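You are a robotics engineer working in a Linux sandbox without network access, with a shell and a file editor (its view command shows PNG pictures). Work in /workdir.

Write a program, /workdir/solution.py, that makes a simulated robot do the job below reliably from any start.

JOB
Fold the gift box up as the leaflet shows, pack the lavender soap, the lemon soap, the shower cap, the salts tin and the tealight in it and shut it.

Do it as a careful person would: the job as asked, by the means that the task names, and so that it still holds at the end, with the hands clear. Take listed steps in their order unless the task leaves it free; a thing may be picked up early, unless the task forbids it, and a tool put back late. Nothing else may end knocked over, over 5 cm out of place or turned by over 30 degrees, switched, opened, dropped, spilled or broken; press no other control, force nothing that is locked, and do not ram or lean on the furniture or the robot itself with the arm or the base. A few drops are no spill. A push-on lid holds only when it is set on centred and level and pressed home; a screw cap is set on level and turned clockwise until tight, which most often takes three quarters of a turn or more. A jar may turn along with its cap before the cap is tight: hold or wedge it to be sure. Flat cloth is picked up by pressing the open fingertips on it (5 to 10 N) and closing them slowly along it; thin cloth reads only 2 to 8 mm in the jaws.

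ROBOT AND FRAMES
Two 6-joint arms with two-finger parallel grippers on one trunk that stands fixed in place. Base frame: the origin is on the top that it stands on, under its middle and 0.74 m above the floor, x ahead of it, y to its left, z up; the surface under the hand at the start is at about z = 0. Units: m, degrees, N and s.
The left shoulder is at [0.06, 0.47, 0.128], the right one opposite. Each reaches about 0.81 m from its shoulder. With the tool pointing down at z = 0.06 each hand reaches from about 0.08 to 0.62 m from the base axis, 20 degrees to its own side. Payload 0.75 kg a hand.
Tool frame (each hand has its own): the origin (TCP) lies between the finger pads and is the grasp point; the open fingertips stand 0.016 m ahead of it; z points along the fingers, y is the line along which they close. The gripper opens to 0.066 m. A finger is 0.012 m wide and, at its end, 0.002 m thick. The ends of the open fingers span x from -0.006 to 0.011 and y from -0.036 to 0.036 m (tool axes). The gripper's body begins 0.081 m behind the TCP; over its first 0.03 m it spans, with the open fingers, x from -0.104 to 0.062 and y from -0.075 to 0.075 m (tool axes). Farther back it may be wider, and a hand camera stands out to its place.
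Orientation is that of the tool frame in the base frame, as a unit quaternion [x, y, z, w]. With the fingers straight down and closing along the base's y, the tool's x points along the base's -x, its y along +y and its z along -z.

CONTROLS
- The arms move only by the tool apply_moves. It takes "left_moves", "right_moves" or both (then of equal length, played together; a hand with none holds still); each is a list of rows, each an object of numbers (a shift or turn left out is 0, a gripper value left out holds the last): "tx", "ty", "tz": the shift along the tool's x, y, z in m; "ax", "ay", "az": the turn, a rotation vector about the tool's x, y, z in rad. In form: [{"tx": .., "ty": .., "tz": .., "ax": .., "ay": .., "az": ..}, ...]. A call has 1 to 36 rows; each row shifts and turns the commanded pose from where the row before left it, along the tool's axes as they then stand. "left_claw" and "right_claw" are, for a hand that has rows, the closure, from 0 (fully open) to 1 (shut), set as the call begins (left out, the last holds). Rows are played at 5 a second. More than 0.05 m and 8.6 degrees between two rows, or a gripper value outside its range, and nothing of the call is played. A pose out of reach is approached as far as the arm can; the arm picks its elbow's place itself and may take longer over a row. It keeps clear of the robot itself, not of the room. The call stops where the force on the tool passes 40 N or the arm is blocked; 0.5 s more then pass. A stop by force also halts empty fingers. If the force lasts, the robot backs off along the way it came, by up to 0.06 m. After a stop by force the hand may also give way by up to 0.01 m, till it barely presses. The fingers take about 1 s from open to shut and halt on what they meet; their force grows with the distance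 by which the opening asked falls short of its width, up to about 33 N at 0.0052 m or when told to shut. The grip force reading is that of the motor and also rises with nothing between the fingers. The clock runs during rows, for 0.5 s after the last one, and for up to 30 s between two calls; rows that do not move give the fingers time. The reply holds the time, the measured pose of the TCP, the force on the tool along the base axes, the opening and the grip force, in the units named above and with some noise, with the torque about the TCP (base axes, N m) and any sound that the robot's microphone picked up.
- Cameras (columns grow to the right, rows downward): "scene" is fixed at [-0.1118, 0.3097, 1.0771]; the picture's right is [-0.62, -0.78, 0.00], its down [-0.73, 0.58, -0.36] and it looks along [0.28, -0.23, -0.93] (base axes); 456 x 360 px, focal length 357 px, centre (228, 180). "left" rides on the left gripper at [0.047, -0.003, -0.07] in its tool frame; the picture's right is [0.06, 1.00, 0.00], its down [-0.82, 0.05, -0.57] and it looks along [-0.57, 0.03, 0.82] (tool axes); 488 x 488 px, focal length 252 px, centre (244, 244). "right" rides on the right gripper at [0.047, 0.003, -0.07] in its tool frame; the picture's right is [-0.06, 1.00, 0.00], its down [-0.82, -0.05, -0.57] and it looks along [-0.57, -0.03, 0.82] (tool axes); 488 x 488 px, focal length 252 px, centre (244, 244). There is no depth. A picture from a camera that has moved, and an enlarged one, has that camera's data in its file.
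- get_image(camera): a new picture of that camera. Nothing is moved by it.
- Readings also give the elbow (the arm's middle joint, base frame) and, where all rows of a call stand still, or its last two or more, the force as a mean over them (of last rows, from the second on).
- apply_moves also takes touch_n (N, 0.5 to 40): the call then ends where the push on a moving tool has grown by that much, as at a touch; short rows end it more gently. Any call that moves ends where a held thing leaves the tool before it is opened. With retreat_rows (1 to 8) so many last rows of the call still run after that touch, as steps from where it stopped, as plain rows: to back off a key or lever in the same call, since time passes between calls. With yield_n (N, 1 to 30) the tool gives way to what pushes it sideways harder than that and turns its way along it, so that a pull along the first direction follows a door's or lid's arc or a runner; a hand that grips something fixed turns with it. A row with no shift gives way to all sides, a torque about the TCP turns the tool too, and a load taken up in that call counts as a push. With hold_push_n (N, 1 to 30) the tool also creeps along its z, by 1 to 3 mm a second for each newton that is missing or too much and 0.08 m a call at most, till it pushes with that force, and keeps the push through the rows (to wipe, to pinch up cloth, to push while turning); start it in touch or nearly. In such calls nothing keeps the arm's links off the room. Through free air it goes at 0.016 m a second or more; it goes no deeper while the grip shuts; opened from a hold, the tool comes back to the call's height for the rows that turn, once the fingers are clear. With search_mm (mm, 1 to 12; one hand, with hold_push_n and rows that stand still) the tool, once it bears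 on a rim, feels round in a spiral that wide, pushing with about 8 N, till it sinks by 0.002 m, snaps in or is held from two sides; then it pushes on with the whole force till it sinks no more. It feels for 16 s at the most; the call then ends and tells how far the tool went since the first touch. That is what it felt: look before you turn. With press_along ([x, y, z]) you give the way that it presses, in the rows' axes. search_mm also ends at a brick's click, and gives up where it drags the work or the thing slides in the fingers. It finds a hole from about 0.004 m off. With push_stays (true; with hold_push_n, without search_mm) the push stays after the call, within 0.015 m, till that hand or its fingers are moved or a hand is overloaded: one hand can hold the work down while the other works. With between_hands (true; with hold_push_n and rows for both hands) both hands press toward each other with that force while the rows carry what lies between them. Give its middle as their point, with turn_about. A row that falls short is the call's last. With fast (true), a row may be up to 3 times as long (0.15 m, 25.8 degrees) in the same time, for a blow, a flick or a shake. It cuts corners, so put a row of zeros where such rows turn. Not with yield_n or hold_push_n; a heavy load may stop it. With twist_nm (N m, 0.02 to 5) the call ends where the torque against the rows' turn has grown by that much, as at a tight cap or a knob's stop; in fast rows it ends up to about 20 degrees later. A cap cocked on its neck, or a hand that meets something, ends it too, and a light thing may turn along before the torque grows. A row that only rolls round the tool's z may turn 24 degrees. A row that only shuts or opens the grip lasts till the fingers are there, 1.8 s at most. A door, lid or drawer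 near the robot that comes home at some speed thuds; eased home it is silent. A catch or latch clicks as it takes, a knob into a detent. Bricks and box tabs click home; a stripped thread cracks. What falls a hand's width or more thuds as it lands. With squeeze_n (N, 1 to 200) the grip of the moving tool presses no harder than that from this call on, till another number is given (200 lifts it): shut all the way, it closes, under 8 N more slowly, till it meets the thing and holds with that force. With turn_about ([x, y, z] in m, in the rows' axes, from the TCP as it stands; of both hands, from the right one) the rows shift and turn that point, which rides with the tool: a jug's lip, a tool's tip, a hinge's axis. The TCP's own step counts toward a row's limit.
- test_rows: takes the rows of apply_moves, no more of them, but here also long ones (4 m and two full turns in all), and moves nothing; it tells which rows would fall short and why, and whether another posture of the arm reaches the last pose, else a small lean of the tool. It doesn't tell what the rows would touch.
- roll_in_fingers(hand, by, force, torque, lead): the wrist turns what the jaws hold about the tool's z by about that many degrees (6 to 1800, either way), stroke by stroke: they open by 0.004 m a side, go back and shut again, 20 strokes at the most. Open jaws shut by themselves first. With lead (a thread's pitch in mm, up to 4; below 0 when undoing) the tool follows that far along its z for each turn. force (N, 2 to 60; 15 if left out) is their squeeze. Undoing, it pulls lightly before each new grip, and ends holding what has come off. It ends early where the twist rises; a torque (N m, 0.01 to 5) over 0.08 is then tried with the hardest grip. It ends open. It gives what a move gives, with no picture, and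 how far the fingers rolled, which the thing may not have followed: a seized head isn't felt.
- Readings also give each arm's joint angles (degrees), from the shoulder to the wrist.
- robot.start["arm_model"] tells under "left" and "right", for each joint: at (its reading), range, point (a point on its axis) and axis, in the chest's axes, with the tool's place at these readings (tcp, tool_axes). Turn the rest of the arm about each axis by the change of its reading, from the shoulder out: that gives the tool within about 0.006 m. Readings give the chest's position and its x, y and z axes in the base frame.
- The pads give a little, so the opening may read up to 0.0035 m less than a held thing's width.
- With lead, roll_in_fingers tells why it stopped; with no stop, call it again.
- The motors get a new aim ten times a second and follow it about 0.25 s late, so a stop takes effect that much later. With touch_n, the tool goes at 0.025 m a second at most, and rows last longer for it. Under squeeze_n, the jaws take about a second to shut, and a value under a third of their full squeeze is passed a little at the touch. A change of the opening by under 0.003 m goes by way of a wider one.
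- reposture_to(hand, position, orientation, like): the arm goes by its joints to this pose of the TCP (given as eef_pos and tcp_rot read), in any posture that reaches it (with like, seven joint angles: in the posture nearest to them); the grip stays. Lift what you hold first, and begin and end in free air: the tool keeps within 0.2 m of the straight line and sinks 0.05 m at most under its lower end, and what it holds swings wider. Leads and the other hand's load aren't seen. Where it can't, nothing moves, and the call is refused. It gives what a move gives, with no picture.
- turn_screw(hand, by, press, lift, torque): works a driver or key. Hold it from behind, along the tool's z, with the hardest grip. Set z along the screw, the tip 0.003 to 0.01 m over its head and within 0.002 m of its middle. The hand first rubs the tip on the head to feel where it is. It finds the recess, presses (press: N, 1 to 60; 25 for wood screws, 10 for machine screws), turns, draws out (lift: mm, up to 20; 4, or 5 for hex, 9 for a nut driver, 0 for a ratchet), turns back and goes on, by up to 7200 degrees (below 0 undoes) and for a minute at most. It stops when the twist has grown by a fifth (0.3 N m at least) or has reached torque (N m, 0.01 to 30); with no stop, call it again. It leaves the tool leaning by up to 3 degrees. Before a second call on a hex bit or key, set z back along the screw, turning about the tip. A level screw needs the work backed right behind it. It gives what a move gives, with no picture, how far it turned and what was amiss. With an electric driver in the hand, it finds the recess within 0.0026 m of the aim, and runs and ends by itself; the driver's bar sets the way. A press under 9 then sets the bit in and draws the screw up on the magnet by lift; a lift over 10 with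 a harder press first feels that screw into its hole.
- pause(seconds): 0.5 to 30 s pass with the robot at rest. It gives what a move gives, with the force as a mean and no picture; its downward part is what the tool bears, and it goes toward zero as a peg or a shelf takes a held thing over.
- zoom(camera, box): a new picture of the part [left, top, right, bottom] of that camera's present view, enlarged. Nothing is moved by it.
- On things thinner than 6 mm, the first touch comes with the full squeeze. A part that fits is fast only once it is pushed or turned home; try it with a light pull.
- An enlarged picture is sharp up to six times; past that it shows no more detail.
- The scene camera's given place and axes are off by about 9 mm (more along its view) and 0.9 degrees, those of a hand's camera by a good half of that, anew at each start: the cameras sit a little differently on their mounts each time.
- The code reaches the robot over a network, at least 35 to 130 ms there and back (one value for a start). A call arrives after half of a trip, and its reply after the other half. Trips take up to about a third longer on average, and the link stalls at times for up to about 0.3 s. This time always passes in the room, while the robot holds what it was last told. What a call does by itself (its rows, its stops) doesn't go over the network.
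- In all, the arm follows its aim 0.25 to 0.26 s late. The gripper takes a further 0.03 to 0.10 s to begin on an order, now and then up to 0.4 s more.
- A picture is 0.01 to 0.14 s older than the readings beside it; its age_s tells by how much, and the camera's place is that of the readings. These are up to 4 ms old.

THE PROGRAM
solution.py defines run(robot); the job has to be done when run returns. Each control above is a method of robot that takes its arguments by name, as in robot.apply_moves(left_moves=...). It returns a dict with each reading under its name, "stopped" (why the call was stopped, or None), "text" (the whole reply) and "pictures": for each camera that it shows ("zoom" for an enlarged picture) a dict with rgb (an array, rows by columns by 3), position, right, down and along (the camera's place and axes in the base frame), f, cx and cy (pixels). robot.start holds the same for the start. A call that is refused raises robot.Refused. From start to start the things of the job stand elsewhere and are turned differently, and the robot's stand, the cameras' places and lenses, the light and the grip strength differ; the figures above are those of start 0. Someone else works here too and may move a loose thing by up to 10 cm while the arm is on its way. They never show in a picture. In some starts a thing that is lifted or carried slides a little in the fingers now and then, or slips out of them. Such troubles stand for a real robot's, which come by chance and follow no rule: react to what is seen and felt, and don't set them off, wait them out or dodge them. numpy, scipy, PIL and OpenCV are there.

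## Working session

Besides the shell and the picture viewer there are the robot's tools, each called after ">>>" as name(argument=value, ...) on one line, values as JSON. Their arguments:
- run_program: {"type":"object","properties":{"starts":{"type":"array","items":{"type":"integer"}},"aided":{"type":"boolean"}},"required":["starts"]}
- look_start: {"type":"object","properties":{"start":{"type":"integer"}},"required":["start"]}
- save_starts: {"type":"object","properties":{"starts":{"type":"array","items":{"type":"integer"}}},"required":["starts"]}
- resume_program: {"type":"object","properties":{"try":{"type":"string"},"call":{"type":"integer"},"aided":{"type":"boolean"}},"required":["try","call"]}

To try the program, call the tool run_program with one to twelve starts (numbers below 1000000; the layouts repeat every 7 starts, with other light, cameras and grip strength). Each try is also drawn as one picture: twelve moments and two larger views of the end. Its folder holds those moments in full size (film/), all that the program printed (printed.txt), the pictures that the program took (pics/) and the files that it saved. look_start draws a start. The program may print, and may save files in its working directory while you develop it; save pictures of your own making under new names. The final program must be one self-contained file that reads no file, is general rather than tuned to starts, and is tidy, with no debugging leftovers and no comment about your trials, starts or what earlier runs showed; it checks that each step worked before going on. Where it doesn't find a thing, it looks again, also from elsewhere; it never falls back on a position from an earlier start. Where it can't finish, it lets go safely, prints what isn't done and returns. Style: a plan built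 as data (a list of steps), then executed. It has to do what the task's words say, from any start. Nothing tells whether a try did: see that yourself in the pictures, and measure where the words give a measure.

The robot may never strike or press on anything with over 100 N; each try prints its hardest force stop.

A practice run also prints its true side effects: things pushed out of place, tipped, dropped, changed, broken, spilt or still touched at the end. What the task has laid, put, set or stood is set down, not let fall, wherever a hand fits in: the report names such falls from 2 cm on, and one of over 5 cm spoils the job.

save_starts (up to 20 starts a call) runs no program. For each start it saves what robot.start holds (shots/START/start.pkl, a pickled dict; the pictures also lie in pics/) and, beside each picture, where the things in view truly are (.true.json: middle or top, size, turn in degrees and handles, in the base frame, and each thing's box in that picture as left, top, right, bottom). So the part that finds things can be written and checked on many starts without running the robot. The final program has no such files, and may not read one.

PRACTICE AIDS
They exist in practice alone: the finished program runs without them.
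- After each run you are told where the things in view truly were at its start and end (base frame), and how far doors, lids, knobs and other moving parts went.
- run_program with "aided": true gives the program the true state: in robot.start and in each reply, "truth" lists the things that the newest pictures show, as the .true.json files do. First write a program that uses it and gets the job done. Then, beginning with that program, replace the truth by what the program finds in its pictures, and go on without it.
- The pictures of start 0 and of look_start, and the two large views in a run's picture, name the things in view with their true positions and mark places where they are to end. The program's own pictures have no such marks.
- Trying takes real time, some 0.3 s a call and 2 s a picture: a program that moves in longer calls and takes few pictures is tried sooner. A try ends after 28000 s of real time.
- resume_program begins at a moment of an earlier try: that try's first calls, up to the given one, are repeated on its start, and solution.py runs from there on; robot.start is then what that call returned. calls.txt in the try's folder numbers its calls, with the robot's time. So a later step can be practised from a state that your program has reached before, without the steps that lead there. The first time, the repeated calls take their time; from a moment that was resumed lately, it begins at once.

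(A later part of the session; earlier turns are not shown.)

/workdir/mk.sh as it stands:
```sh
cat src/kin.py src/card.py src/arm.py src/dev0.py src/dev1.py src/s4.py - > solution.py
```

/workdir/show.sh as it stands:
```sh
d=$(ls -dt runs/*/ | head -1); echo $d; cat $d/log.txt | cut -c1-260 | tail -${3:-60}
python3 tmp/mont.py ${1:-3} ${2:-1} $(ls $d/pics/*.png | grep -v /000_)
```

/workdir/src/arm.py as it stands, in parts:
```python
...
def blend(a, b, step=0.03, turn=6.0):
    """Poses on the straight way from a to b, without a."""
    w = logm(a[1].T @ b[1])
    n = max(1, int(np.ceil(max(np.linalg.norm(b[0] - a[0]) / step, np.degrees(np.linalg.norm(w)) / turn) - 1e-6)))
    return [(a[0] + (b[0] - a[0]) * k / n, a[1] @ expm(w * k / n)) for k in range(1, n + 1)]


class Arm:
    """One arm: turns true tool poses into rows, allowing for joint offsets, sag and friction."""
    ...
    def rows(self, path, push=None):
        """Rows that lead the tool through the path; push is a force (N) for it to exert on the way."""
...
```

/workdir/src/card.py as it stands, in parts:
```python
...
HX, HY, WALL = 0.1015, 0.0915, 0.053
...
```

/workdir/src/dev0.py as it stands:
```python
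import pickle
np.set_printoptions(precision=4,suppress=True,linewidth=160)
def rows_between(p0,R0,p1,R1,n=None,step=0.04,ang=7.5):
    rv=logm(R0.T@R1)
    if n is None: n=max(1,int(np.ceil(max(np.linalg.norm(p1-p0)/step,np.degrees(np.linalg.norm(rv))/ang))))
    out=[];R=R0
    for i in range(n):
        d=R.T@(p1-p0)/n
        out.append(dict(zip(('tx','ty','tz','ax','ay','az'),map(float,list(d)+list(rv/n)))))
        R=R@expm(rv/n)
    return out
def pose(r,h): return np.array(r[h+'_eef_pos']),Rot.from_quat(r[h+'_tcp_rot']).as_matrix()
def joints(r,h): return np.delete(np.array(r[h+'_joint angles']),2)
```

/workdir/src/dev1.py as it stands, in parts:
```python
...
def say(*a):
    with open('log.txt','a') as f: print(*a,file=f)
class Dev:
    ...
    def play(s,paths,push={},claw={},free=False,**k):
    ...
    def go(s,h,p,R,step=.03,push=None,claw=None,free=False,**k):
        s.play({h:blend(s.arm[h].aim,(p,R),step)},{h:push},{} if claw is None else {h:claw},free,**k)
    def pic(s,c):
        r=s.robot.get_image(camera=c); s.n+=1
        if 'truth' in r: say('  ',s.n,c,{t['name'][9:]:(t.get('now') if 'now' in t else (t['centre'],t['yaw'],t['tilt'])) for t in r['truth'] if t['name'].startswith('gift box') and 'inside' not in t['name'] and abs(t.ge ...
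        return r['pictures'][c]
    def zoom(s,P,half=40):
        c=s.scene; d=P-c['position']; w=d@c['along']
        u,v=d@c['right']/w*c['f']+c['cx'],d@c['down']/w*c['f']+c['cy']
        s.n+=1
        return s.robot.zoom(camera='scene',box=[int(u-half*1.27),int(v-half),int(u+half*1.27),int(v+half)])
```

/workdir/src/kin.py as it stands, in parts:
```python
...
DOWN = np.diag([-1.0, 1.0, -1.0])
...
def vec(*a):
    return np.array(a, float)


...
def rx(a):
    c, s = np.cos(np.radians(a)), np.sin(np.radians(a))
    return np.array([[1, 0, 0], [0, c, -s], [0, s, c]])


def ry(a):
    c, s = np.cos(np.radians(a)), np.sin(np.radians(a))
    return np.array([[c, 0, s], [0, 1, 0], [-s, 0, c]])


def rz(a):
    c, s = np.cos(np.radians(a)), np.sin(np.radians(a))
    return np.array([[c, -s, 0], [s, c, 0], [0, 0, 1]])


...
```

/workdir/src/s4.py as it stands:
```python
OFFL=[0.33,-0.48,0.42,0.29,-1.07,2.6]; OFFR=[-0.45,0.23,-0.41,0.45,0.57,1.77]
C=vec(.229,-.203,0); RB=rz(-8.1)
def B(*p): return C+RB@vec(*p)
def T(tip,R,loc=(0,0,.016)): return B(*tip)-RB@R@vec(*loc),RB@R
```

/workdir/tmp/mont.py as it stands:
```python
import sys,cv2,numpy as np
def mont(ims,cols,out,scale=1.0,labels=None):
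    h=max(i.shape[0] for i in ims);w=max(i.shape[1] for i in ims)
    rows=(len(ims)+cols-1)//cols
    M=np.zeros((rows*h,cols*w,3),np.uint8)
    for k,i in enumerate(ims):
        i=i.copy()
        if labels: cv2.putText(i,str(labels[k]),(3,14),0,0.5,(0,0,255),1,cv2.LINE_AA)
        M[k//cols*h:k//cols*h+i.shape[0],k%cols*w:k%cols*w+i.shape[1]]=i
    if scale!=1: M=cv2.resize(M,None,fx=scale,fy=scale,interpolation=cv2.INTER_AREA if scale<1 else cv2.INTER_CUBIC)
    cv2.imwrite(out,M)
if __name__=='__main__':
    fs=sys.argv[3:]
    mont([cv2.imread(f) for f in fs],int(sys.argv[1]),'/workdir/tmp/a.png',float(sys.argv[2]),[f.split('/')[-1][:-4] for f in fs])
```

```bash
cd /workdir; sh show.sh 3 0.7
```

```text
runs/009_start4/
1 l err [1.8 0.6 2.6] [ 0.3 -0.8  0.1] F [-2.5  7.6 -1.6] w 0.066 dq   
2 l err [ 1.   3.5 -3.5] [ 0.7 -0.3  0. ] F [-1.7  5.2 -0.7] w 0.066 dq   
3 l err [ 2.  -1.6  6.5] [-0.7 -0.3  0.2] F [-1.5  3.8  2.5] w 0.0659 dq   
4 l err [ 1.9 -1.4  6.3] [-0.7 -0.2  0.2] F [0.7 1.4 8.1] w 0.0659 dq [-0.2 -1.6 -0.6  0.1 -0.3  0.2]  
5 l err [ 1.9 -1.4  6.2] [-0.6 -0.3  0.1] F [-0.9  1.  12.9] w 0.0659 dq [-0.2 -2.6 -1.2  0.3 -0.3  0.2]  
6 l err [ 2.  -1.3  6. ] [-0.7 -0.3  0.2] F [ 1.8 -5.6 24.7] w 0.0659 dq [-0.1 -3.8 -1.4  0.4 -0.8  0.2]  
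7 r err [ 0.5 -0.2  1. ] [-0.5 -0.4 -0. ] F [-3.3 -1.8 -1. ] w 0.066 dq   
8 r err [ 0.3 -1.   1.5] [-0.1 -0.3 -0.2] F [ 0.8 -0.4 -0.1] w 0.066 dq   
9 r err [ 1.2 -1.   0.6] [-0.1 -0.1  0. ] F [ 1.2 -0.1  3.3] w 0.0655 dq [-0.2 -0.6 -0.5 -0.2  0.3  0.1]  
   10 right {'': ([0.229, -0.204, 0.002], -8.0, 0)}
11 r err [ 0.4 -0.8  0.9] [ 0.1 -0.1 -0.1] F [ 4.8 -0.3 -1.7] w 0.0659 dq [-0.7  0.  -0.4 -0.5 -0.3 -0.2]  
   12 right {'': ([0.229, -0.204, 0.002], -8.0, 0)}
13 r err [-2.   1.7  0.8] [-0.1  0.4  0.3] F [ 3.2  0.9 -0.2] w 0.0659 dq [-0.2  0.4 -0.3 -0.3  0.  -0. ]  
   14 right {'': ([0.229, -0.204, 0.002], -8.0, 0), 'right side': 1.2}
15 r err [-3.9  0.9 -0.2] [-0.2  0.6  0.3] F [ 2.9  0.8 -1. ] w 0.0659 dq [-0.1  0.2 -0.1 -0.3 -0.1 -0. ]  
   16 right {'': ([0.229, -0.204, 0.002], -8.0, 0), 'right side': 1.2}
17 r err [-4.1  0.4 -1.9] [-0.6  0.8  0.3] F [ 3.8  1.9 -0.9] w 0.0659 dq [-0.   0.4 -0.3 -0.3  0.1  0.2]  
   18 right {'': ([0.229, -0.204, 0.002], -8.0, 0), 'right side': 1.2}
19 r err [-3.9 -0.9 -2.9] [-0.7  0.9  0.3] F [ 2.4  1.7 -0.7] w 0.0659 dq [-0.1  0.4 -0.3 -0.3  0.3  0.1]  
   20 right {'': ([0.229, -0.204, 0.002], -8.0, 0), 'right side': 1.2}
```

View /workdir/tmp/a.png

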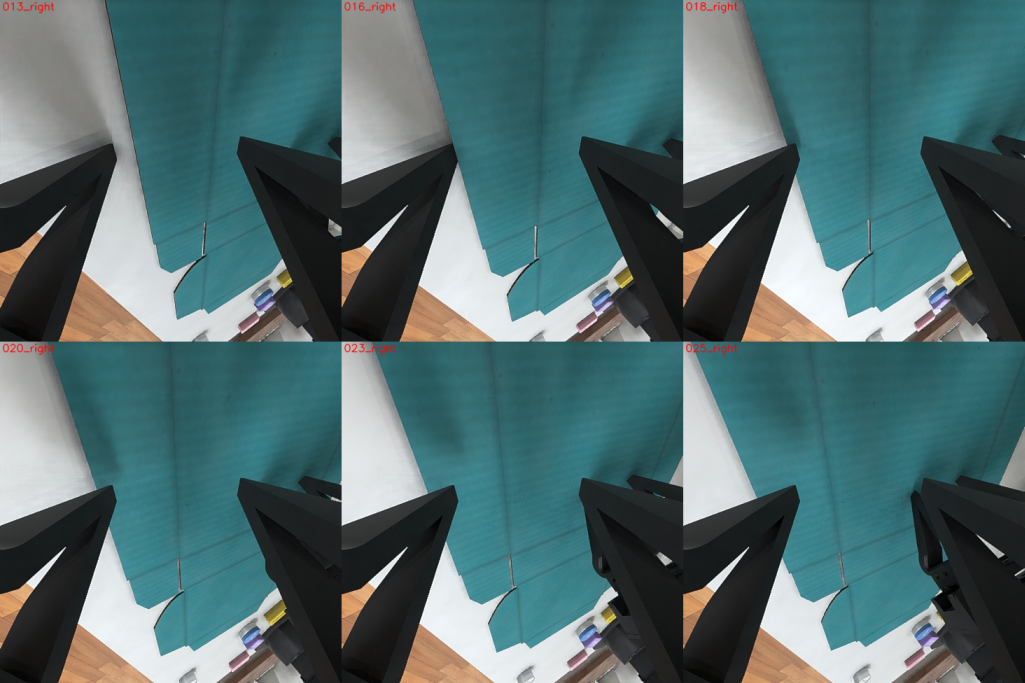

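```bash
cd /workdir; sh mk.sh <<'EOF'
def run(robot):
    d=Dev(robot,('009_start4',11))
    R=ry(25)@rz(90)@DOWN; lo=(0,-.033,.016)
    d.go('right',*T((.153,.0,0),R,lo),step=.005,push=RB@vec(-9,0,-2))
    d.pic('right')
    def arc(a): return T((HX+.052*np.cos(np.radians(a)),0,.052*np.sin(np.radians(a))),R,lo)
    for a in (4,10,20,35,50):
        d.go('right',*arc(a),step=.002,push=RB@ry(-a)@vec(-9,0,0))
        d.pic('right')
EOF
```

```text
(no output)
```

>>> resume_program(try="009_start4", call=11, aided=true)

```text
start 4: the program ran to its end; ended at 34 s after 12 calls; force stops 0; side effects: welcome is still touched; picture: runs/010_start4/film.png
truly, at the start (base frame, m): gift box middle [0.229, -0.203, 0.002], turned -8.0 degrees; lavender soap middle [0.191, 0.353, 0.01], turned 120.0 degrees; gift box inside top [0.229, -0.201, 0.003], turned -8.0 degrees; lemon soap middle [0.132, 0.243, 0.01], turned -162.0 degrees; shower cap middle [0.236, 0.468, 0.009], turned -178.0 degrees; salts tin middle [0.221, 0.24, 0.01], turned 62.0 degrees; tealight middle [0.394, 0.271, 0.009], turned 116.0 degrees; gift box right front ear middle [0.339, -0.337, 0.002], turned to -0.0 degrees (shut 90.0, open 0.0); gift box inner wall middle [0.204, -0.379, 0.002], turned to -0.0 degrees (shut 90.0, open 0.0); gift box wall top middle [0.208, -0.35, 0.002], turned to -0.0 degrees (shut 90.0, open 0.0); gift box front wall middle [0.212, -0.32, 0.002], turned to -0.0 degrees (shut 90.0, open 0.0); gift box right side middle [0.355, -0.221, 0.002], turned to 0.0 degrees (shut 90.0, open 0.0); gift box left front ear middle [0.085, -0.301, 0.002], turned to -0.0 degrees (shut 90.0, open 0.0); gift box right back ear middle [0.372, -0.105, 0.002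], turned to 0.0 degrees (shut 90.0, open 0.0)
truly, at the end (base frame, m): gift box middle [0.227, -0.204, 0.002], turned -8.0 degrees; lavender soap middle [0.191, 0.353, 0.01], turned 120.0 degrees; gift box inside top [0.227, -0.202, 0.003], turned -8.0 degrees; lemon soap middle [0.132, 0.243, 0.01], turned -162.0 degrees; shower cap middle [0.236, 0.468, 0.009], turned -178.0 degrees; salts tin middle [0.221, 0.24, 0.01], turned 62.0 degrees; tealight middle [0.394, 0.271, 0.009], turned 116.0 degrees; gift box right side middle [0.354, -0.223, 0.002], turned to 1.0 degrees (shut 90.0, open 0.0); gift box back wall middle [0.244, -0.087, 0.002], turned to 0.1 degrees (shut 90.0, open 0.0); gift box left side middle [0.1, -0.185, 0.002], turned to 0.1 degrees (shut 90.0, open 0.0); gift box left back ear middle [0.117, -0.069, 0.002], turned to 0.1 degrees (shut 90.0, open 0.0); gift box right back ear middle [0.371, -0.107, 0.002], turned to 0.1 degrees (shut 90.0, open 0.0); gift box front wall middle [0.209, -0.321, 0.002], turned to 0.1 degrees (shut 90.0, open 0.0); gift box lid middle [0.261, 0.025, 0.002], turned to -0.1 degrees (shut 90.0, open 0.0); gift box wall top middle [0.205, -0.351, 0.002], turned to -0.0 degrees (shut 90.0, open 0.0); gift box left front ear middle [0.083, -0.302, 0.002], turned to -0.0 degrees (shut 90.0, open 0.0)
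truly, parts that move: gift box right front ear turns from 90 (shut) to 0 (open) degrees: -0 at the start, -0 to -0 on the way, -0 at the end; gift box inner wall turns from 90 (shut) to 0 (open) degrees: -0 at the start, -0 to -0 on the way, -0 at the end; gift box wall top turns from 90 (shut) to 0 (open) degrees: -0 at the start, -0 to -0 on the way, -0 at the end; gift box front wall turns from 90 (shut) to 0 (open) degrees: -0 at the start, -0 to 0.1 on the way, 0.1 at the end; gift box right side turns from 90 (shut) to 0 (open) degrees: 0 at the start, 0 to 4.1 on the way, 1 at the end; gift box left front ear turns from 90 (shut) to 0 (open) degrees: -0 at the start, -0 to -0 on the way, -0 at the end; gift box right back ear turns from 90 (shut) to 0 (open) degrees: 0 at the start, 0 to 0.1 on the way, 0.1 at the end; gift box back wall turns from 90 (shut) to 0 (open) degrees: -0 at the start, -0 to 0.1 on the way, 0.1 at the end
```

```bash
cd /workdir; sh show.sh 3 0.7
```

```text
runs/010_start4/
12 r err [ 1.7 -0.7  0.6] [-0.1 -0.3  0.1] F [10.  -0.4  2. ] w 0.066 dq [-0.9 -0.6 -0.9 -1.  -0.5 -0.1]  
   13 right {'': ([0.229, -0.204, 0.002], -8.0, 0)}
14 r err [-0.6 -1.7  1. ] [-0.4  0.3  0.1] F [ 9.5 -2.  -1.4] w 0.066 dq [-1.1  0.1 -0.5 -1.3 -0.4  0. ]  
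   15 right {'': ([0.227, -0.204, 0.002], -8.0, 0), 'right side': 4.1}
16 r err [-9.9  4.5 -0.1] [-0.3  1.8  0.8] F [ 2.5  1.7 -1. ] w 0.066 dq [-0.   0.4 -0.4 -0.3  0.4  0.1]  
   17 right {'': ([0.227, -0.204, 0.002], -8.0, 0), 'right side': 1.1}
18 r err [-9.3  3.6 -1.3] [-0.1  1.7  0.8] F [ 1.1  1.4 -1.1] w 0.066 dq [-0.2  0.2 -0.3 -0.2  0.1 -0.1]  
   19 right {'': ([0.227, -0.204, 0.002], -8.0, 0), 'right side': 1.1}
20 r err [-8.9  1.4 -4.7] [-0.6  1.8  0.5] F [ 0.   0.8 -1.8] w 0.066 dq [-0.2  0.2 -0.2 -0.2  0.   0. ]  
   21 right {'': ([0.227, -0.204, 0.002], -8.0, 0), 'right side': 1.1}
22 r err [-7.3 -0.3 -6.7] [-0.9  1.6  0.6] F [ 1.3  0.5 -0.4] w 0.066 dq [-0.2  0.3 -0.3 -0.3  0.1 -0.1]  
   23 right {'': ([0.227, -0.204, 0.002], -8.0, 0), 'right side': 1.0}
```

View /workdir/tmp/a.png

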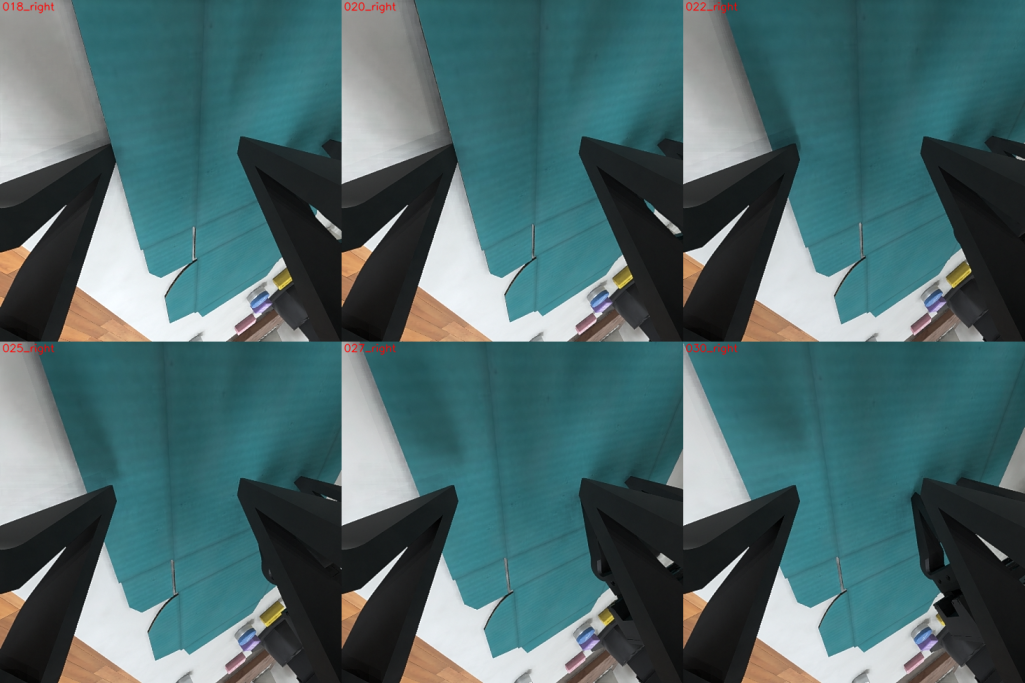

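```bash
cd /workdir; sh mk.sh <<'EOF'
def run(robot):
    d=Dev(robot,('009_start4',11))
    R=ry(25)@rz(90)@DOWN; lo=(0,-.033,.016)
    d.go('right',*T((.153,.0,0),R,lo),step=.005,push=RB@vec(-6,0,-3))
    z=lambda:robot.zoom(camera='right',box=[120,165,200,245])
    z()
    def arc(a): return T((HX+.052*np.cos(np.radians(a)),0,.052*np.sin(np.radians(a))),R,lo)
    for a in (2,4,5.5,7,8.5,10,12):
        d.go('right',*arc(a),step=.002,push=RB@ry(-a)@vec(-6,0,0))
        z()
    d.pic('right')
EOF
```

```text
(no output)
```

>>> resume_program(try="009_start4", call=11, aided=true)

```text
start 4: the program ran to its end; ended at 33 s after 17 calls; force stops 0; side effects: welcome is still touched; picture: runs/011_start4/film.png
truly, at the start (base frame, m): gift box middle [0.229, -0.203, 0.002], turned -8.0 degrees; lavender soap middle [0.191, 0.353, 0.01], turned 120.0 degrees; gift box inside top [0.229, -0.201, 0.003], turned -8.0 degrees; lemon soap middle [0.132, 0.243, 0.01], turned -162.0 degrees; shower cap middle [0.236, 0.468, 0.009], turned -178.0 degrees; salts tin middle [0.221, 0.24, 0.01], turned 62.0 degrees; tealight middle [0.394, 0.271, 0.009], turned 116.0 degrees; gift box right front ear middle [0.339, -0.337, 0.002], turned to -0.0 degrees (shut 90.0, open 0.0); gift box inner wall middle [0.204, -0.379, 0.002], turned to -0.0 degrees (shut 90.0, open 0.0); gift box wall top middle [0.208, -0.35, 0.002], turned to -0.0 degrees (shut 90.0, open 0.0); gift box front wall middle [0.212, -0.32, 0.002], turned to -0.0 degrees (shut 90.0, open 0.0); gift box right side middle [0.355, -0.221, 0.002], turned to 0.0 degrees (shut 90.0, open 0.0); gift box left front ear middle [0.085, -0.301, 0.002], turned to -0.0 degrees (shut 90.0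, open 0.0); gift box right back ear middle [0.372, -0.105, 0.002], turned to 0.0 degrees (shut 90.0, open 0.0)
truly, at the end (base frame, m): gift box middle [0.228, -0.204, 0.002], turned -8.0 degrees; lavender soap middle [0.191, 0.353, 0.01], turned 120.0 degrees; gift box inside top [0.228, -0.202, 0.003], turned -8.0 degrees; lemon soap middle [0.132, 0.243, 0.01], turned -162.0 degrees; shower cap middle [0.236, 0.468, 0.009], turned -178.0 degrees; salts tin middle [0.221, 0.24, 0.01], turned 62.0 degrees; tealight middle [0.394, 0.271, 0.009], turned 116.0 degrees; gift box right side middle [0.355, -0.222, 0.002], turned to 1.2 degrees (shut 90.0, open 0.0); gift box back wall middle [0.245, -0.087, 0.002], turned to 0.1 degrees (shut 90.0, open 0.0); gift box right back ear middle [0.372, -0.106, 0.002], turned to 0.1 degrees (shut 90.0, open 0.0); gift box left side middle [0.101, -0.186, 0.002], turned to 0.1 degrees (shut 90.0, open 0.0); gift box right front ear middle [0.338, -0.339, 0.002], turned to -0.0 degrees (shut 90.0, open 0.0); gift box left back ear middle [0.118, -0.069, 0.002], turned to 0.1 degrees (shut 90.0, open 0.0); gift box front wall middle [0.211, -0.321, 0.002], turned to -0.0 degrees (shut 90.0, open 0.0); gift box lid middle [0.261, 0.025, 0.002], turned to -0.1 degrees (shut 90.0, open 0.0); gift box wall top middle [0.207, -0.351, 0.002], turned to -0.0 degrees (shut 90.0, open 0.0)
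truly, parts that move: gift box right front ear turns from 90 (shut) to 0 (open) degrees: -0 at the start, -0 to -0 on the way, -0 at the end; gift box inner wall turns from 90 (shut) to 0 (open) degrees: -0 at the start, -0 to -0 on the way, -0 at the end; gift box wall top turns from 90 (shut) to 0 (open) degrees: -0 at the start, -0 to -0 on the way, -0 at the end; gift box front wall turns from 90 (shut) to 0 (open) degrees: -0 at the start, -0 to -0 on the way, -0 at the end; gift box right side turns from 90 (shut) to 0 (open) degrees: 0 at the start, 0 to 1.2 on the way, 1.2 at the end; gift box left front ear turns from 90 (shut) to 0 (open) degrees: -0 at the start, -0 to -0 on the way, -0 at the end; gift box right back ear turns from 90 (shut) to 0 (open) degrees: 0 at the start, 0 to 0.1 on the way, 0.1 at the end; gift box back wall turns from 90 (shut) to 0 (open) degrees: 0.1 at the start, 0.1 to 0.1 on the way, 0.1 at the end
```

```bash
cd /workdir; sh show.sh 5 0.7
```

```text
runs/011_start4/
12 r err [ 1.7 -0.8  0.6] [-0.1 -0.3  0.1] F [9.3 0.2 2.4] w 0.066 dq [-0.7 -0.7 -0.8 -0.8 -0.4 -0.1]  
13 r err [ 0.5 -0.9 -0.9] [-0.1 -0.3  0.1] F [10.3  0.3 -1.9] w 0.066 dq [-0.7 -0.2 -0.2 -1.  -0.9 -0.1]  
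14 r err [-3.6  4.   2.1] [0.2 0.5 0.4] F [ 2.   1.2 -1.2] w 0.066 dq [-0.1  0.2 -0.4 -0.4 -0.2 -0. ]  
15 r err [-5.5  2.6  0.4] [0.1 0.9 0.3] F [1.8 1.8 0.2] w 0.066 dq [-0.2  0.  -0.3 -0.1  0.  -0. ]  
16 r err [-5.2  2.2 -0.3] [-0.1  0.8  0.4] F [ 1.   0.7 -0.8] w 0.066 dq [-0.1  0.3  0.  -0.3  0.  -0. ]  
17 r err [-4.6  2.3 -0.6] [-0.1  0.7  0.4] F [ 3.2  1.4 -1.1] w 0.066 dq [-0.1  0.3 -0.  -0.4 -0.1  0.1]  
18 r err [-4.6  2.4 -0.7] [-0.1  0.8  0.5] F [ 0.4  0.2 -1. ] w 0.066 dq [-0.1  0.4 -0.1 -0.3  0.  -0. ]  
19 r err [-4.4  2.3 -0.5] [-0.   0.7  0.4] F [ 0.7  0.4 -1. ] w 0.066 dq [-0.1  0.3 -0.1 -0.3 -0.  -0.1]  
   20 right {'': ([0.228, -0.204, 0.002], -8.0, 0), 'right side': 1.2}
```

View /workdir/tmp/a.png

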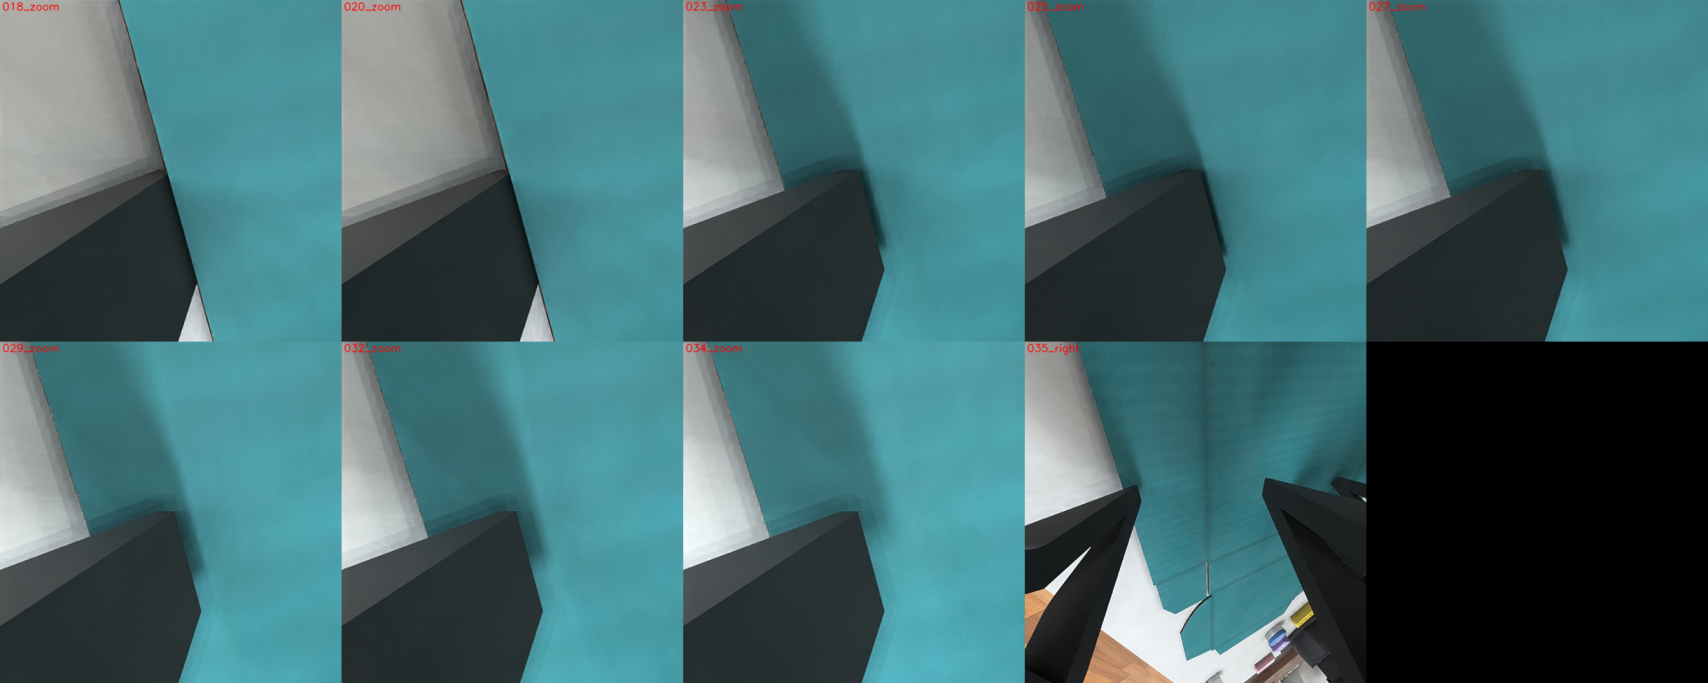

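```bash
cd /workdir; sh mk.sh <<'EOF'
def run(robot):
    d=Dev(robot,('011_start4',19))
    R=ry(50)@rz(88)@DOWN; lo=(0,-.033,.016)
    d.go('right',*T((.17,.0,.02),R,lo),free=True)
    d.go('right',*T((.162,.0,0),R,lo),step=.005,push=vec(0,0,-2))
    z=lambda:robot.zoom(camera='right',box=[120,165,200,245])
    z()
    for x in (.153,.148,.14):
        d.go('right',*T((x,.0,0),R,lo),step=.003,push=RB@vec(-2,0,-2))
        z()
    d.pic('right')
EOF
```

```text
(no output)
```

>>> resume_program(try="011_start4", call=27, aided=true)

```text
start 4: the program ran to its end; ended at 42 s after 10 calls; force stops 0; side effects: welcome is still touched; welcome right side is still touched; picture: runs/012_start4/film.png
truly, at the start (base frame, m): gift box middle [0.229, -0.203, 0.002], turned -8.0 degrees; lavender soap middle [0.191, 0.353, 0.01], turned 120.0 degrees; gift box inside top [0.229, -0.201, 0.003], turned -8.0 degrees; lemon soap middle [0.132, 0.243, 0.01], turned -162.0 degrees; shower cap middle [0.236, 0.468, 0.009], turned -178.0 degrees; salts tin middle [0.221, 0.24, 0.01], turned 62.0 degrees; tealight middle [0.394, 0.271, 0.009], turned 116.0 degrees; gift box right front ear middle [0.339, -0.337, 0.002], turned to -0.0 degrees (shut 90.0, open 0.0); gift box inner wall middle [0.204, -0.379, 0.002], turned to -0.0 degrees (shut 90.0, open 0.0); gift box wall top middle [0.208, -0.35, 0.002], turned to -0.0 degrees (shut 90.0, open 0.0); gift box front wall middle [0.212, -0.32, 0.002], turned to -0.0 degrees (shut 90.0, open 0.0); gift box right side middle [0.355, -0.221, 0.002], turned to 0.0 degrees (shut 90.0, open 0.0); gift box left front ear middle [0.085, -0.301, 0.002], turned to -0.0 degrees (shut 90.0, open 0.0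); gift box right back ear middle [0.372, -0.105, 0.002], turned to 0.0 degrees (shut 90.0, open 0.0)
truly, at the end (base frame, m): gift box middle [0.223, -0.205, 0.002], turned -9.0 degrees; lavender soap middle [0.191, 0.353, 0.01], turned 120.0 degrees; gift box inside top [0.223, -0.203, 0.003], turned -9.0 degrees; lemon soap middle [0.132, 0.243, 0.01], turned -162.0 degrees; shower cap middle [0.236, 0.468, 0.009], turned -178.0 degrees; salts tin middle [0.221, 0.24, 0.01], turned 62.0 degrees; tealight middle [0.394, 0.271, 0.009], turned 116.0 degrees; gift box right side middle [0.35, -0.225, 0.002], turned to 0.4 degrees (shut 90.0, open 0.0); gift box back wall middle [0.242, -0.088, 0.002], turned to 0.1 degrees (shut 90.0, open 0.0); gift box right back ear middle [0.368, -0.109, 0.002], turned to 0.1 degrees (shut 90.0, open 0.0); gift box left side middle [0.097, -0.184, 0.002], turned to 0.1 degrees (shut 90.0, open 0.0); gift box right front ear middle [0.331, -0.341, 0.002], turned to -0.0 degrees (shut 90.0, open 0.0); gift box left back ear middle [0.115, -0.068, 0.002], turned to 0.1 degrees (shut 90.0, open 0.0); gift box front wall middle [0.204, -0.321, 0.002], turned to 0.3 degrees (shut 90.0, open 0.0); gift box lid middle [0.26, 0.024, 0.002], turned to -0.1 degrees (shut 90.0, open 0.0); gift box wall top middle [0.199, -0.351, 0.002], turned to -0.0 degrees (shut 90.0, open 0.0)
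truly, parts that move: gift box right front ear turns from 90 (shut) to 0 (open) degrees: -0 at the start, -0 to -0 on the way, -0 at the end; gift box inner wall turns from 90 (shut) to 0 (open) degrees: -0 at the start, -0 to -0 on the way, -0 at the end; gift box wall top turns from 90 (shut) to 0 (open) degrees: -0 at the start, -0 to -0 on the way, -0 at the end; gift box front wall turns from 90 (shut) to 0 (open) degrees: -0 at the start, -0 to 0.3 on the way, 0.3 at the end; gift box right side turns from 90 (shut) to 0 (open) degrees: 0 at the start, 0 to 1.2 on the way, 0.4 at the end; gift box left front ear turns from 90 (shut) to 0 (open) degrees: -0 at the start, -0 to -0 on the way, -0 at the end; gift box right back ear turns from 90 (shut) to 0 (open) degrees: 0 at the start, 0 to 0.1 on the way, 0.1 at the end; gift box back wall turns from 90 (shut) to 0 (open) degrees: 0.1 at the start, 0.1 to 0.1 on the way, 0.1 at the end
```

```bash
cd /workdir; sh show.sh 5 0.7; tail -3 runs/011_start4/calls.txt
```

```text
runs/012_start4/
20 r err [ 1.3 -1.3  2.5] [ 0.1 -0.5 -0. ] F [-4.4 -2.6  0.4] w 0.066 dq   
21 r err [ 2.4 -0.2  0.5] [ 0.3  0.1 -0.2] F [ 1.9 -1.2  8.8] w 0.0647 dq [-0.3 -0.5 -0.9  0.5  0.6  0.1]  
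22 r err [ 1.3 -0.   1.1] [-0.  -0.4 -0.1] F [5.9 0.1 0.4] w 0.066 dq [-0.3  0.1 -0.6 -0.1  0.1  0.2]  
23 r err [ 4.6 -1.2  1.4] [ 0.3 -1.2 -0.3] F [ 9.8 -0.5 -2.2] w 0.066 dq [-0.6 -0.1 -0.7 -0.3 -0.4 -0.1]  
24 r err [ 7.9 -5.   1.1] [-0.  -1.5 -0.8] F [16.  -0.5  3.7] w 0.066 dq [-1.2 -0.2 -0.7 -0.7 -0.5 -0. ]  
   25 right {'': ([0.223, -0.205, 0.002], -9.0, 0)}
26 32.3 s apply_moves
27 32.4 s zoom
28 32.6 s get_image
```

View /workdir/tmp/a.png

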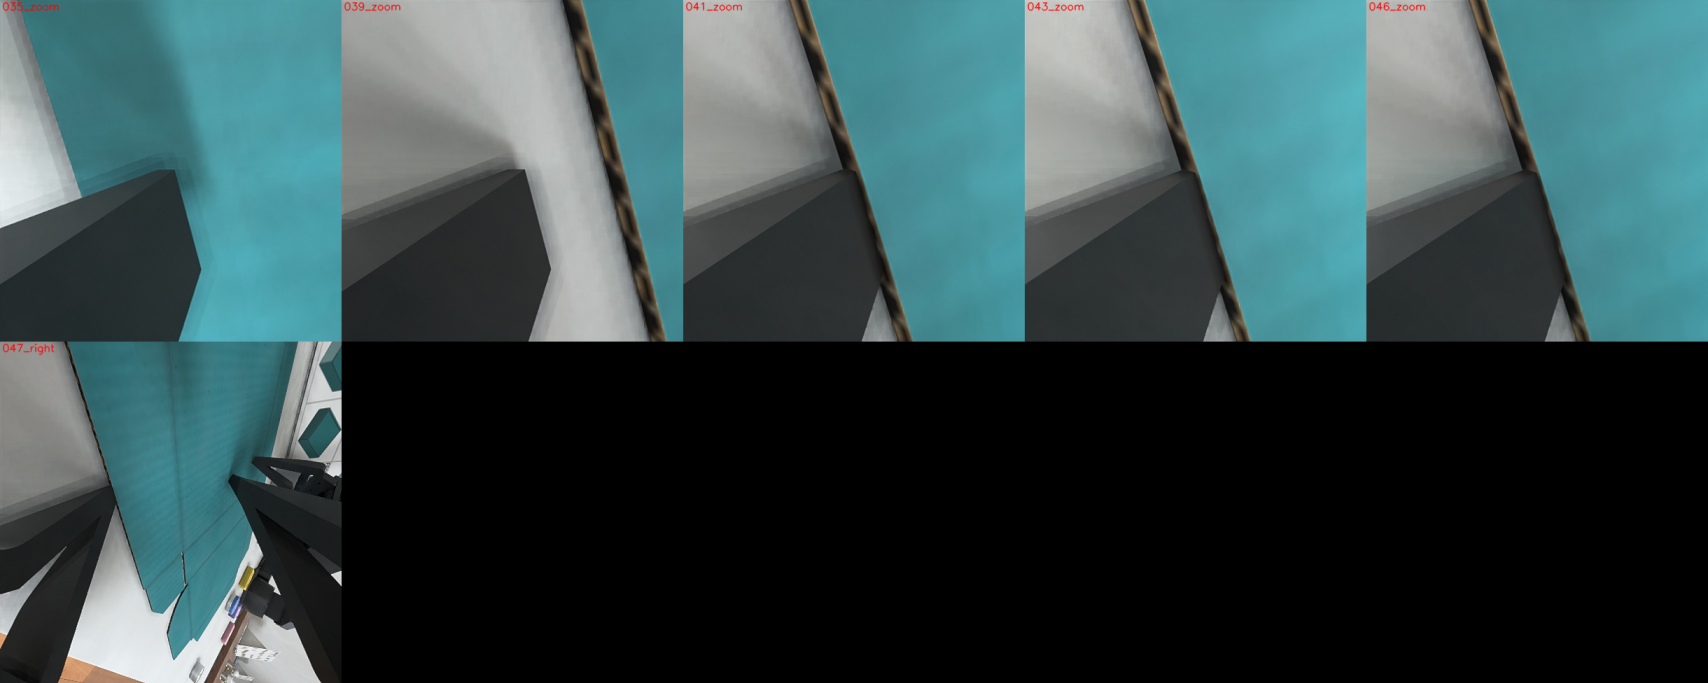

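```bash
cd /workdir; sh mk.sh <<'EOF'
def run(robot):
    global C,RB
    d=Dev(robot)
    RL=rx(-25)@rz(-90)@DOWN
    d.go('left',*T((-.04,.02,.1),RL),claw=0.,free=True)
    d.go('left',*T((-.04,.02,.02),RL),free=True)
    d.go('left',*T((-.04,.02,.007),RL),step=.01)
    hold=T((-.04,.02,.008),RL)
    d.go('left',*hold,push=vec(0,0,-18))
    lo=(0,-.033,.016)
    d.go('right',*T((.17,.0,.1),ry(25)@rz(90)@DOWN,lo),claw=0,free=True)
    for tilt,f,step in ((25,8,.01),(5,8,.01),(5,8,.002),(45,8,.01),(12,14,.004)):
        say('TRIAL',tilt,f,step)
        R=ry(tilt)@rz(88)@DOWN
        d.go('right',*T((.165,.0,.012),R,lo),free=True)
        d.go('right',*T((.162,.0,0),R,lo),step=.005,push=vec(0,0,-2))
        d.play({'right':blend(d.arm['right'].aim,T((.153,.0,0),R,lo),.004),'left':[hold]},{'right':RB@vec(-f,0,-2),'left':RB@vec(f*.5,0,-18)})
        def arc(a): return T((HX+.052*np.cos(np.radians(a)),0,.052*np.sin(np.radians(a))),R,lo)
        d.go('right',*arc(16),step=step,push=RB@vec(-f,0,0))
        d.pic('right')
        d.play({'right':blend(d.arm['right'].aim,T((.165,.0,.02),R,lo),.01),'left':[hold]},{'left':RB@vec(0,0,-18)})
        d.pic('right')
EOF
```

```text
(no output)
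```

>>> run_program(starts=[4], aided=true)

```text
start 4: the program ran to its end; ended at 58 s after 40 calls; force stops 0; side effects: welcome is still touched; picture: runs/013_start4/film.png
truly, at the start (base frame, m): gift box middle [0.229, -0.203, 0.002], turned -8.0 degrees; lavender soap middle [0.191, 0.353, 0.01], turned 120.0 degrees; gift box inside top [0.229, -0.201, 0.003], turned -8.0 degrees; lemon soap middle [0.132, 0.243, 0.01], turned -162.0 degrees; shower cap middle [0.236, 0.468, 0.009], turned -178.0 degrees; salts tin middle [0.221, 0.24, 0.01], turned 62.0 degrees; tealight middle [0.394, 0.271, 0.009], turned 116.0 degrees; gift box right front ear middle [0.339, -0.337, 0.002], turned to -0.0 degrees (shut 90.0, open 0.0); gift box inner wall middle [0.204, -0.379, 0.002], turned to -0.0 degrees (shut 90.0, open 0.0); gift box wall top middle [0.208, -0.35, 0.002], turned to -0.0 degrees (shut 90.0, open 0.0); gift box front wall middle [0.212, -0.32, 0.002], turned to -0.0 degrees (shut 90.0, open 0.0); gift box right side middle [0.355, -0.221, 0.002], turned to 0.0 degrees (shut 90.0, open 0.0); gift box left front ear middle [0.085, -0.301, 0.002], turned to -0.0 degrees (shut 90.0, open 0.0); gift box right back ear middle [0.372, -0.105, 0.002], turned to 0.0 degrees (shut 90.0, open 0.0)
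truly, at the end (base frame, m): gift box middle [0.226, -0.203, 0.002], turned -9.0 degrees; lavender soap middle [0.191, 0.353, 0.01], turned 120.0 degrees; gift box inside top [0.226, -0.202, 0.003], turned -9.0 degrees; lemon soap middle [0.132, 0.243, 0.01], turned -162.0 degrees; shower cap middle [0.236, 0.468, 0.009], turned -178.0 degrees; salts tin middle [0.221, 0.24, 0.01], turned 62.0 degrees; tealight middle [0.394, 0.271, 0.009], turned 116.0 degrees; gift box right side middle [0.352, -0.223, 0.002], turned to 2.0 degrees (shut 90.0, open 0.0); gift box left side middle [0.099, -0.183, 0.002], turned to 0.1 degrees (shut 90.0, open 0.0); gift box back wall middle [0.244, -0.087, 0.002], turned to 0.1 degrees (shut 90.0, open 0.0); gift box right back ear middle [0.371, -0.107, 0.002], turned to 0.0 degrees (shut 90.0, open 0.0); gift box left back ear middle [0.118, -0.067, 0.002], turned to 0.1 degrees (shut 90.0, open 0.0); gift box front wall middle [0.208, -0.32, 0.002], turned to 0.1 degrees (shut 90.0, open 0.0); gift box left front ear middle [0.081, -0.3, 0.002], turned to -0.0 degrees (shut 90.0, open 0.0); gift box wall top middle [0.203, -0.35, 0.002], turned to -0.0 degrees (shut 90.0, open 0.0); gift box lid middle [0.262, 0.025, 0.002], turned to -0.1 degrees (shut 90.0, open 0.0)
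truly, parts that move: gift box right front ear turns from 90 (shut) to 0 (open) degrees: -0 at the start, -0 to -0 on the way, -0 at the end; gift box inner wall turns from 90 (shut) to 0 (open) degrees: -0 at the start, -0 to -0 on the way, -0 at the end; gift box wall top turns from 90 (shut) to 0 (open) degrees: -0 at the start, -0 to -0 on the way, -0 at the end; gift box front wall turns from 90 (shut) to 0 (open) degrees: -0 at the start, -0 to 0.1 on the way, 0.1 at the end; gift box right side turns from 90 (shut) to 0 (open) degrees: 0 at the start, 0 to 16.9 on the way, 2 at the end; gift box left front ear turns from 90 (shut) to 0 (open) degrees: -0 at the start, -0 to -0 on the way, -0 at the end; gift box right back ear turns from 90 (shut) to 0 (open) degrees: 0 at the start, 0 to 0 on the way, 0 at the end; gift box left side turns from 90 (shut) to 0 (open) degrees: 0 at the start, 0 to 0.1 on the way, 0.1 at the end
```

```bash
cd /workdir; sh show.sh 5 0.5 | grep -v ' l err' | cut -c1-130
```

```text
runs/013_start4/
5 r err [-0.1 -1.6  3.7] [-0.6 -0.6 -0.1] F [-3.4 -2.7 -0.2] w 0.066 dq   
TRIAL 25 8 0.01
6 r err [ 0.2 -0.9 -0.8] [-0.1 -0.2  0.2] F [2.  1.9 0.7] w 0.066 dq   
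7 r err [ 0.8 -2.2  0.9] [-0.3 -0.1 -0.2] F [-3.8 -3.1  2.5] w 0.0655 dq [-0.2 -0.9 -0.2 -0.2  0.3  0.3]  
8 r err [ 1.5 -0.3  0.7] [ 0.  -0.3 -0.2] F [11.7 -1.1 -0.8] w 0.0659 dq [-1.1 -0.1 -0.9 -1.  -0.7 -0. ]  
9 r err [-7.1  5.5  1. ] [0.2 1.3 0.5] F [ 3.9  1.4 -1.1] w 0.0659 dq [-0.2  0.5 -0.4 -0.1  0.1  0. ]  
   10 right {'': ([0.229, -0.203, 0.002], -8.0, 0), 'right side': 0.5}
11 r err [ 1.6 -0.   1. ] [-0.2 -0.  -0.2] F [-1.8 -0.5  0.1] w 0.0659 dq   
   12 right {'': ([0.229, -0.203, 0.002], -8.0, 0), 'right side': 0.5}
TRIAL 5 8 0.01
13 r err [ 1.3 -0.3 -0.3] [-0.2 -0.1  0. ] F [ 2.9  3.3 -0.4] w 0.0659 dq   
14 r err [-0.8 -1.8  0.2] [-0.4  0.2 -0. ] F [-2.  -0.6  5.7] w 0.0654 dq [-0.1 -0.8 -0.2 -0.2  0.5  0.1]  
15 r err [ 1.  -1.7  0.2] [-0.1 -0.1 -0.1] F [15.3  1.7 -0.1] w 0.066 dq [-1.2 -0.  -0.8 -1.4 -0.5 -0.1]  
16 r err [ 0.3 -2.2 -0.2] [-0.3  0.3 -0.3] F [ 8.7 -3.5 -4.2] w 0.066 dq [-1.2  0.3 -0.3 -1.3 -0.5 -0. ]  
   17 right {'': ([0.227, -0.203, 0.002], -8.0, 0), 'right side': 15.4}
18 r err [ 0.2 -1.2  0.8] [-0.2  0.   0.1] F [-3.5 -1.9 -0.4] w 0.066 dq   
   19 right {'': ([0.227, -0.203, 0.002], -8.0, 0)}
TRIAL 5 8 0.002
20 r err [-0.8 -0.7  0. ] [-0.2  0.2  0. ] F [0.  0.1 0.9] w 0.066 dq   
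21 r err [ 0.2 -0.9 -0.1] [-0.4  0.  -0.1] F [-2.1 -0.9  8.4] w 0.0653 dq [-0.1 -0.6 -0.5 -0.3  0.4  0.3]  
22 r err [ 0.2 -0.6  0.1] [ 0.2  0.1 -0.1] F [13.5  1.8  2.6] w 0.066 dq [-1.2 -0.1 -0.7 -1.  -0.7 -0.3]  
23 r err [-0.1 -1.  -0.4] [-0.   0.2  0. ] F [10.7  0.  -2.6] w 0.066 dq [-1.1  0.3 -0.3 -1.1 -0.8 -0.3]  
   24 right {'': ([0.227, -0.203, 0.002], -9.0, 0), 'right side': 15.2}
25 r err [ 0.7 -0.4  0.2] [-0.1  0.3 -0.1] F [-1.7 -0.2  0.1] w 0.066 dq   
   26 right {'': ([0.227, -0.203, 0.002], -9.0, 0), 'right side': 0.9}
TRIAL 45 8 0.01
27 r err [ 2.3 -0.4  2.7] [ 0.3 -0.3 -0.3] F [-1.5 -0.4 -0.1] w 0.066 dq   
28 r err [ 1.2 -1.1  0.7] [ 0.  -0.1 -0.3] F [2.4 0.1 8.9] w 0.0649 dq [-0.3 -0.9 -0.3  0.2  0.2  0.1]  
29 r err [-0.1  1.   1. ] [ 0.4 -0.3 -0.1] F [14.3  2.1  2.1] w 0.0661 dq [-1.  -0.3 -0.5 -0.4 -0.7 -0.1]  
30 r err [-0.1  1.  -0.3] [-0.  -0.2  0. ] F [10.1  0.  -3.1] w 0.0661 dq [-0.8  0.3 -0.3 -0.8 -0.9 -0. ]  
   31 right {'': ([0.227, -0.203, 0.002], -9.0, 0), 'right side': 14.6}
32 r err [0.1 0.7 1.4] [-0.1 -0.2 -0.4] F [-3.3 -1.7  0.2] w 0.0661 dq   
   33 right {'': ([0.227, -0.203, 0.002], -9.0, 0), 'right side': 1.1}
TRIAL 12 14 0.004
34 r err [-0.2 -1.2 -2.1] [-0.3  0.1  0.1] F [3.6 2.6 0.4] w 0.0661 dq   
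35 r err [ 0.4 -1.2  0.1] [-0.3  0.1 -0.4] F [-0.2 -0.7  9.5] w 0.065 dq [-0.1 -0.7 -0.4 -0.2  0.4  0.5]  
36 r err [-0.5 -0.2  0.4] [0.2 0.  0. ] F [18.8 -0.7  0.4] w 0.0661 dq [-1.8 -0.3 -1.  -1.8 -1.3 -0.3]  
37 r err [-1.5 -0.5  0.8] [ 0.1  0.3 -0.1] F [18.1 -2.  -1.1] w 0.0661 dq [-1.7 -0.1 -0.4 -1.8 -1.4 -0.2]  
   38 right {'': ([0.226, -0.203, 0.002], -9.0, 0), 'right side': 16.9}
39 r err [-0.9 -1.9  0.2] [-0.4 -0.  -0.1] F [-2.2 -0.3 -0.7] w 0.066 dq   
   40 right {'': ([0.226, -0.203, 0.002], -9.0, 0), 'right side': 2.0}
```

```bash
cd /workdir
sh mk.sh <<'EOF'
def run(robot):
    global C,RB
    d=Dev(robot,('013_start4',23))
    C=vec(.227,-.203,0); RB=rz(-8.6)
    lo=(0,-.033,.016)
    R=ry(5)@rz(88)@DOWN
    def arc(a,r=.052,R=R): return T((HX+r*np.cos(np.radians(a)),-.02,r*np.sin(np.radians(a))),R,lo)
    def arc0(a,r=.052): return T((HX+r*np.cos(np.radians(a)),0,r*np.sin(np.radians(a))),R,lo)
    d.play({'right':[arc0(a) for a in range(20,46,5)]},{'right':RB@ry(-30)@vec(-8,0,0)})
    d.pic('right')
    d.play({'right':[arc0(45,.062),arc0(35,.07),arc0(20,.07)]})
    d.pic('right')
    d.play({'right':[arc0(10,.07)]})
    for top in (70,90,110,130):
        d.play({'right':[arc(10,.06)]+[arc(a,.04) for a in range(10,top+1,10)]})
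        d.pic('right')
        d.play({'right':[arc(a,.04) for a in range(top-10,9,-10)]+[arc(10,.06)]})
        d.pic('right')
    d.play({'right':[arc(10,.06)]*30})
    d.pic('right')
EOF
```

```text
(no output)
```

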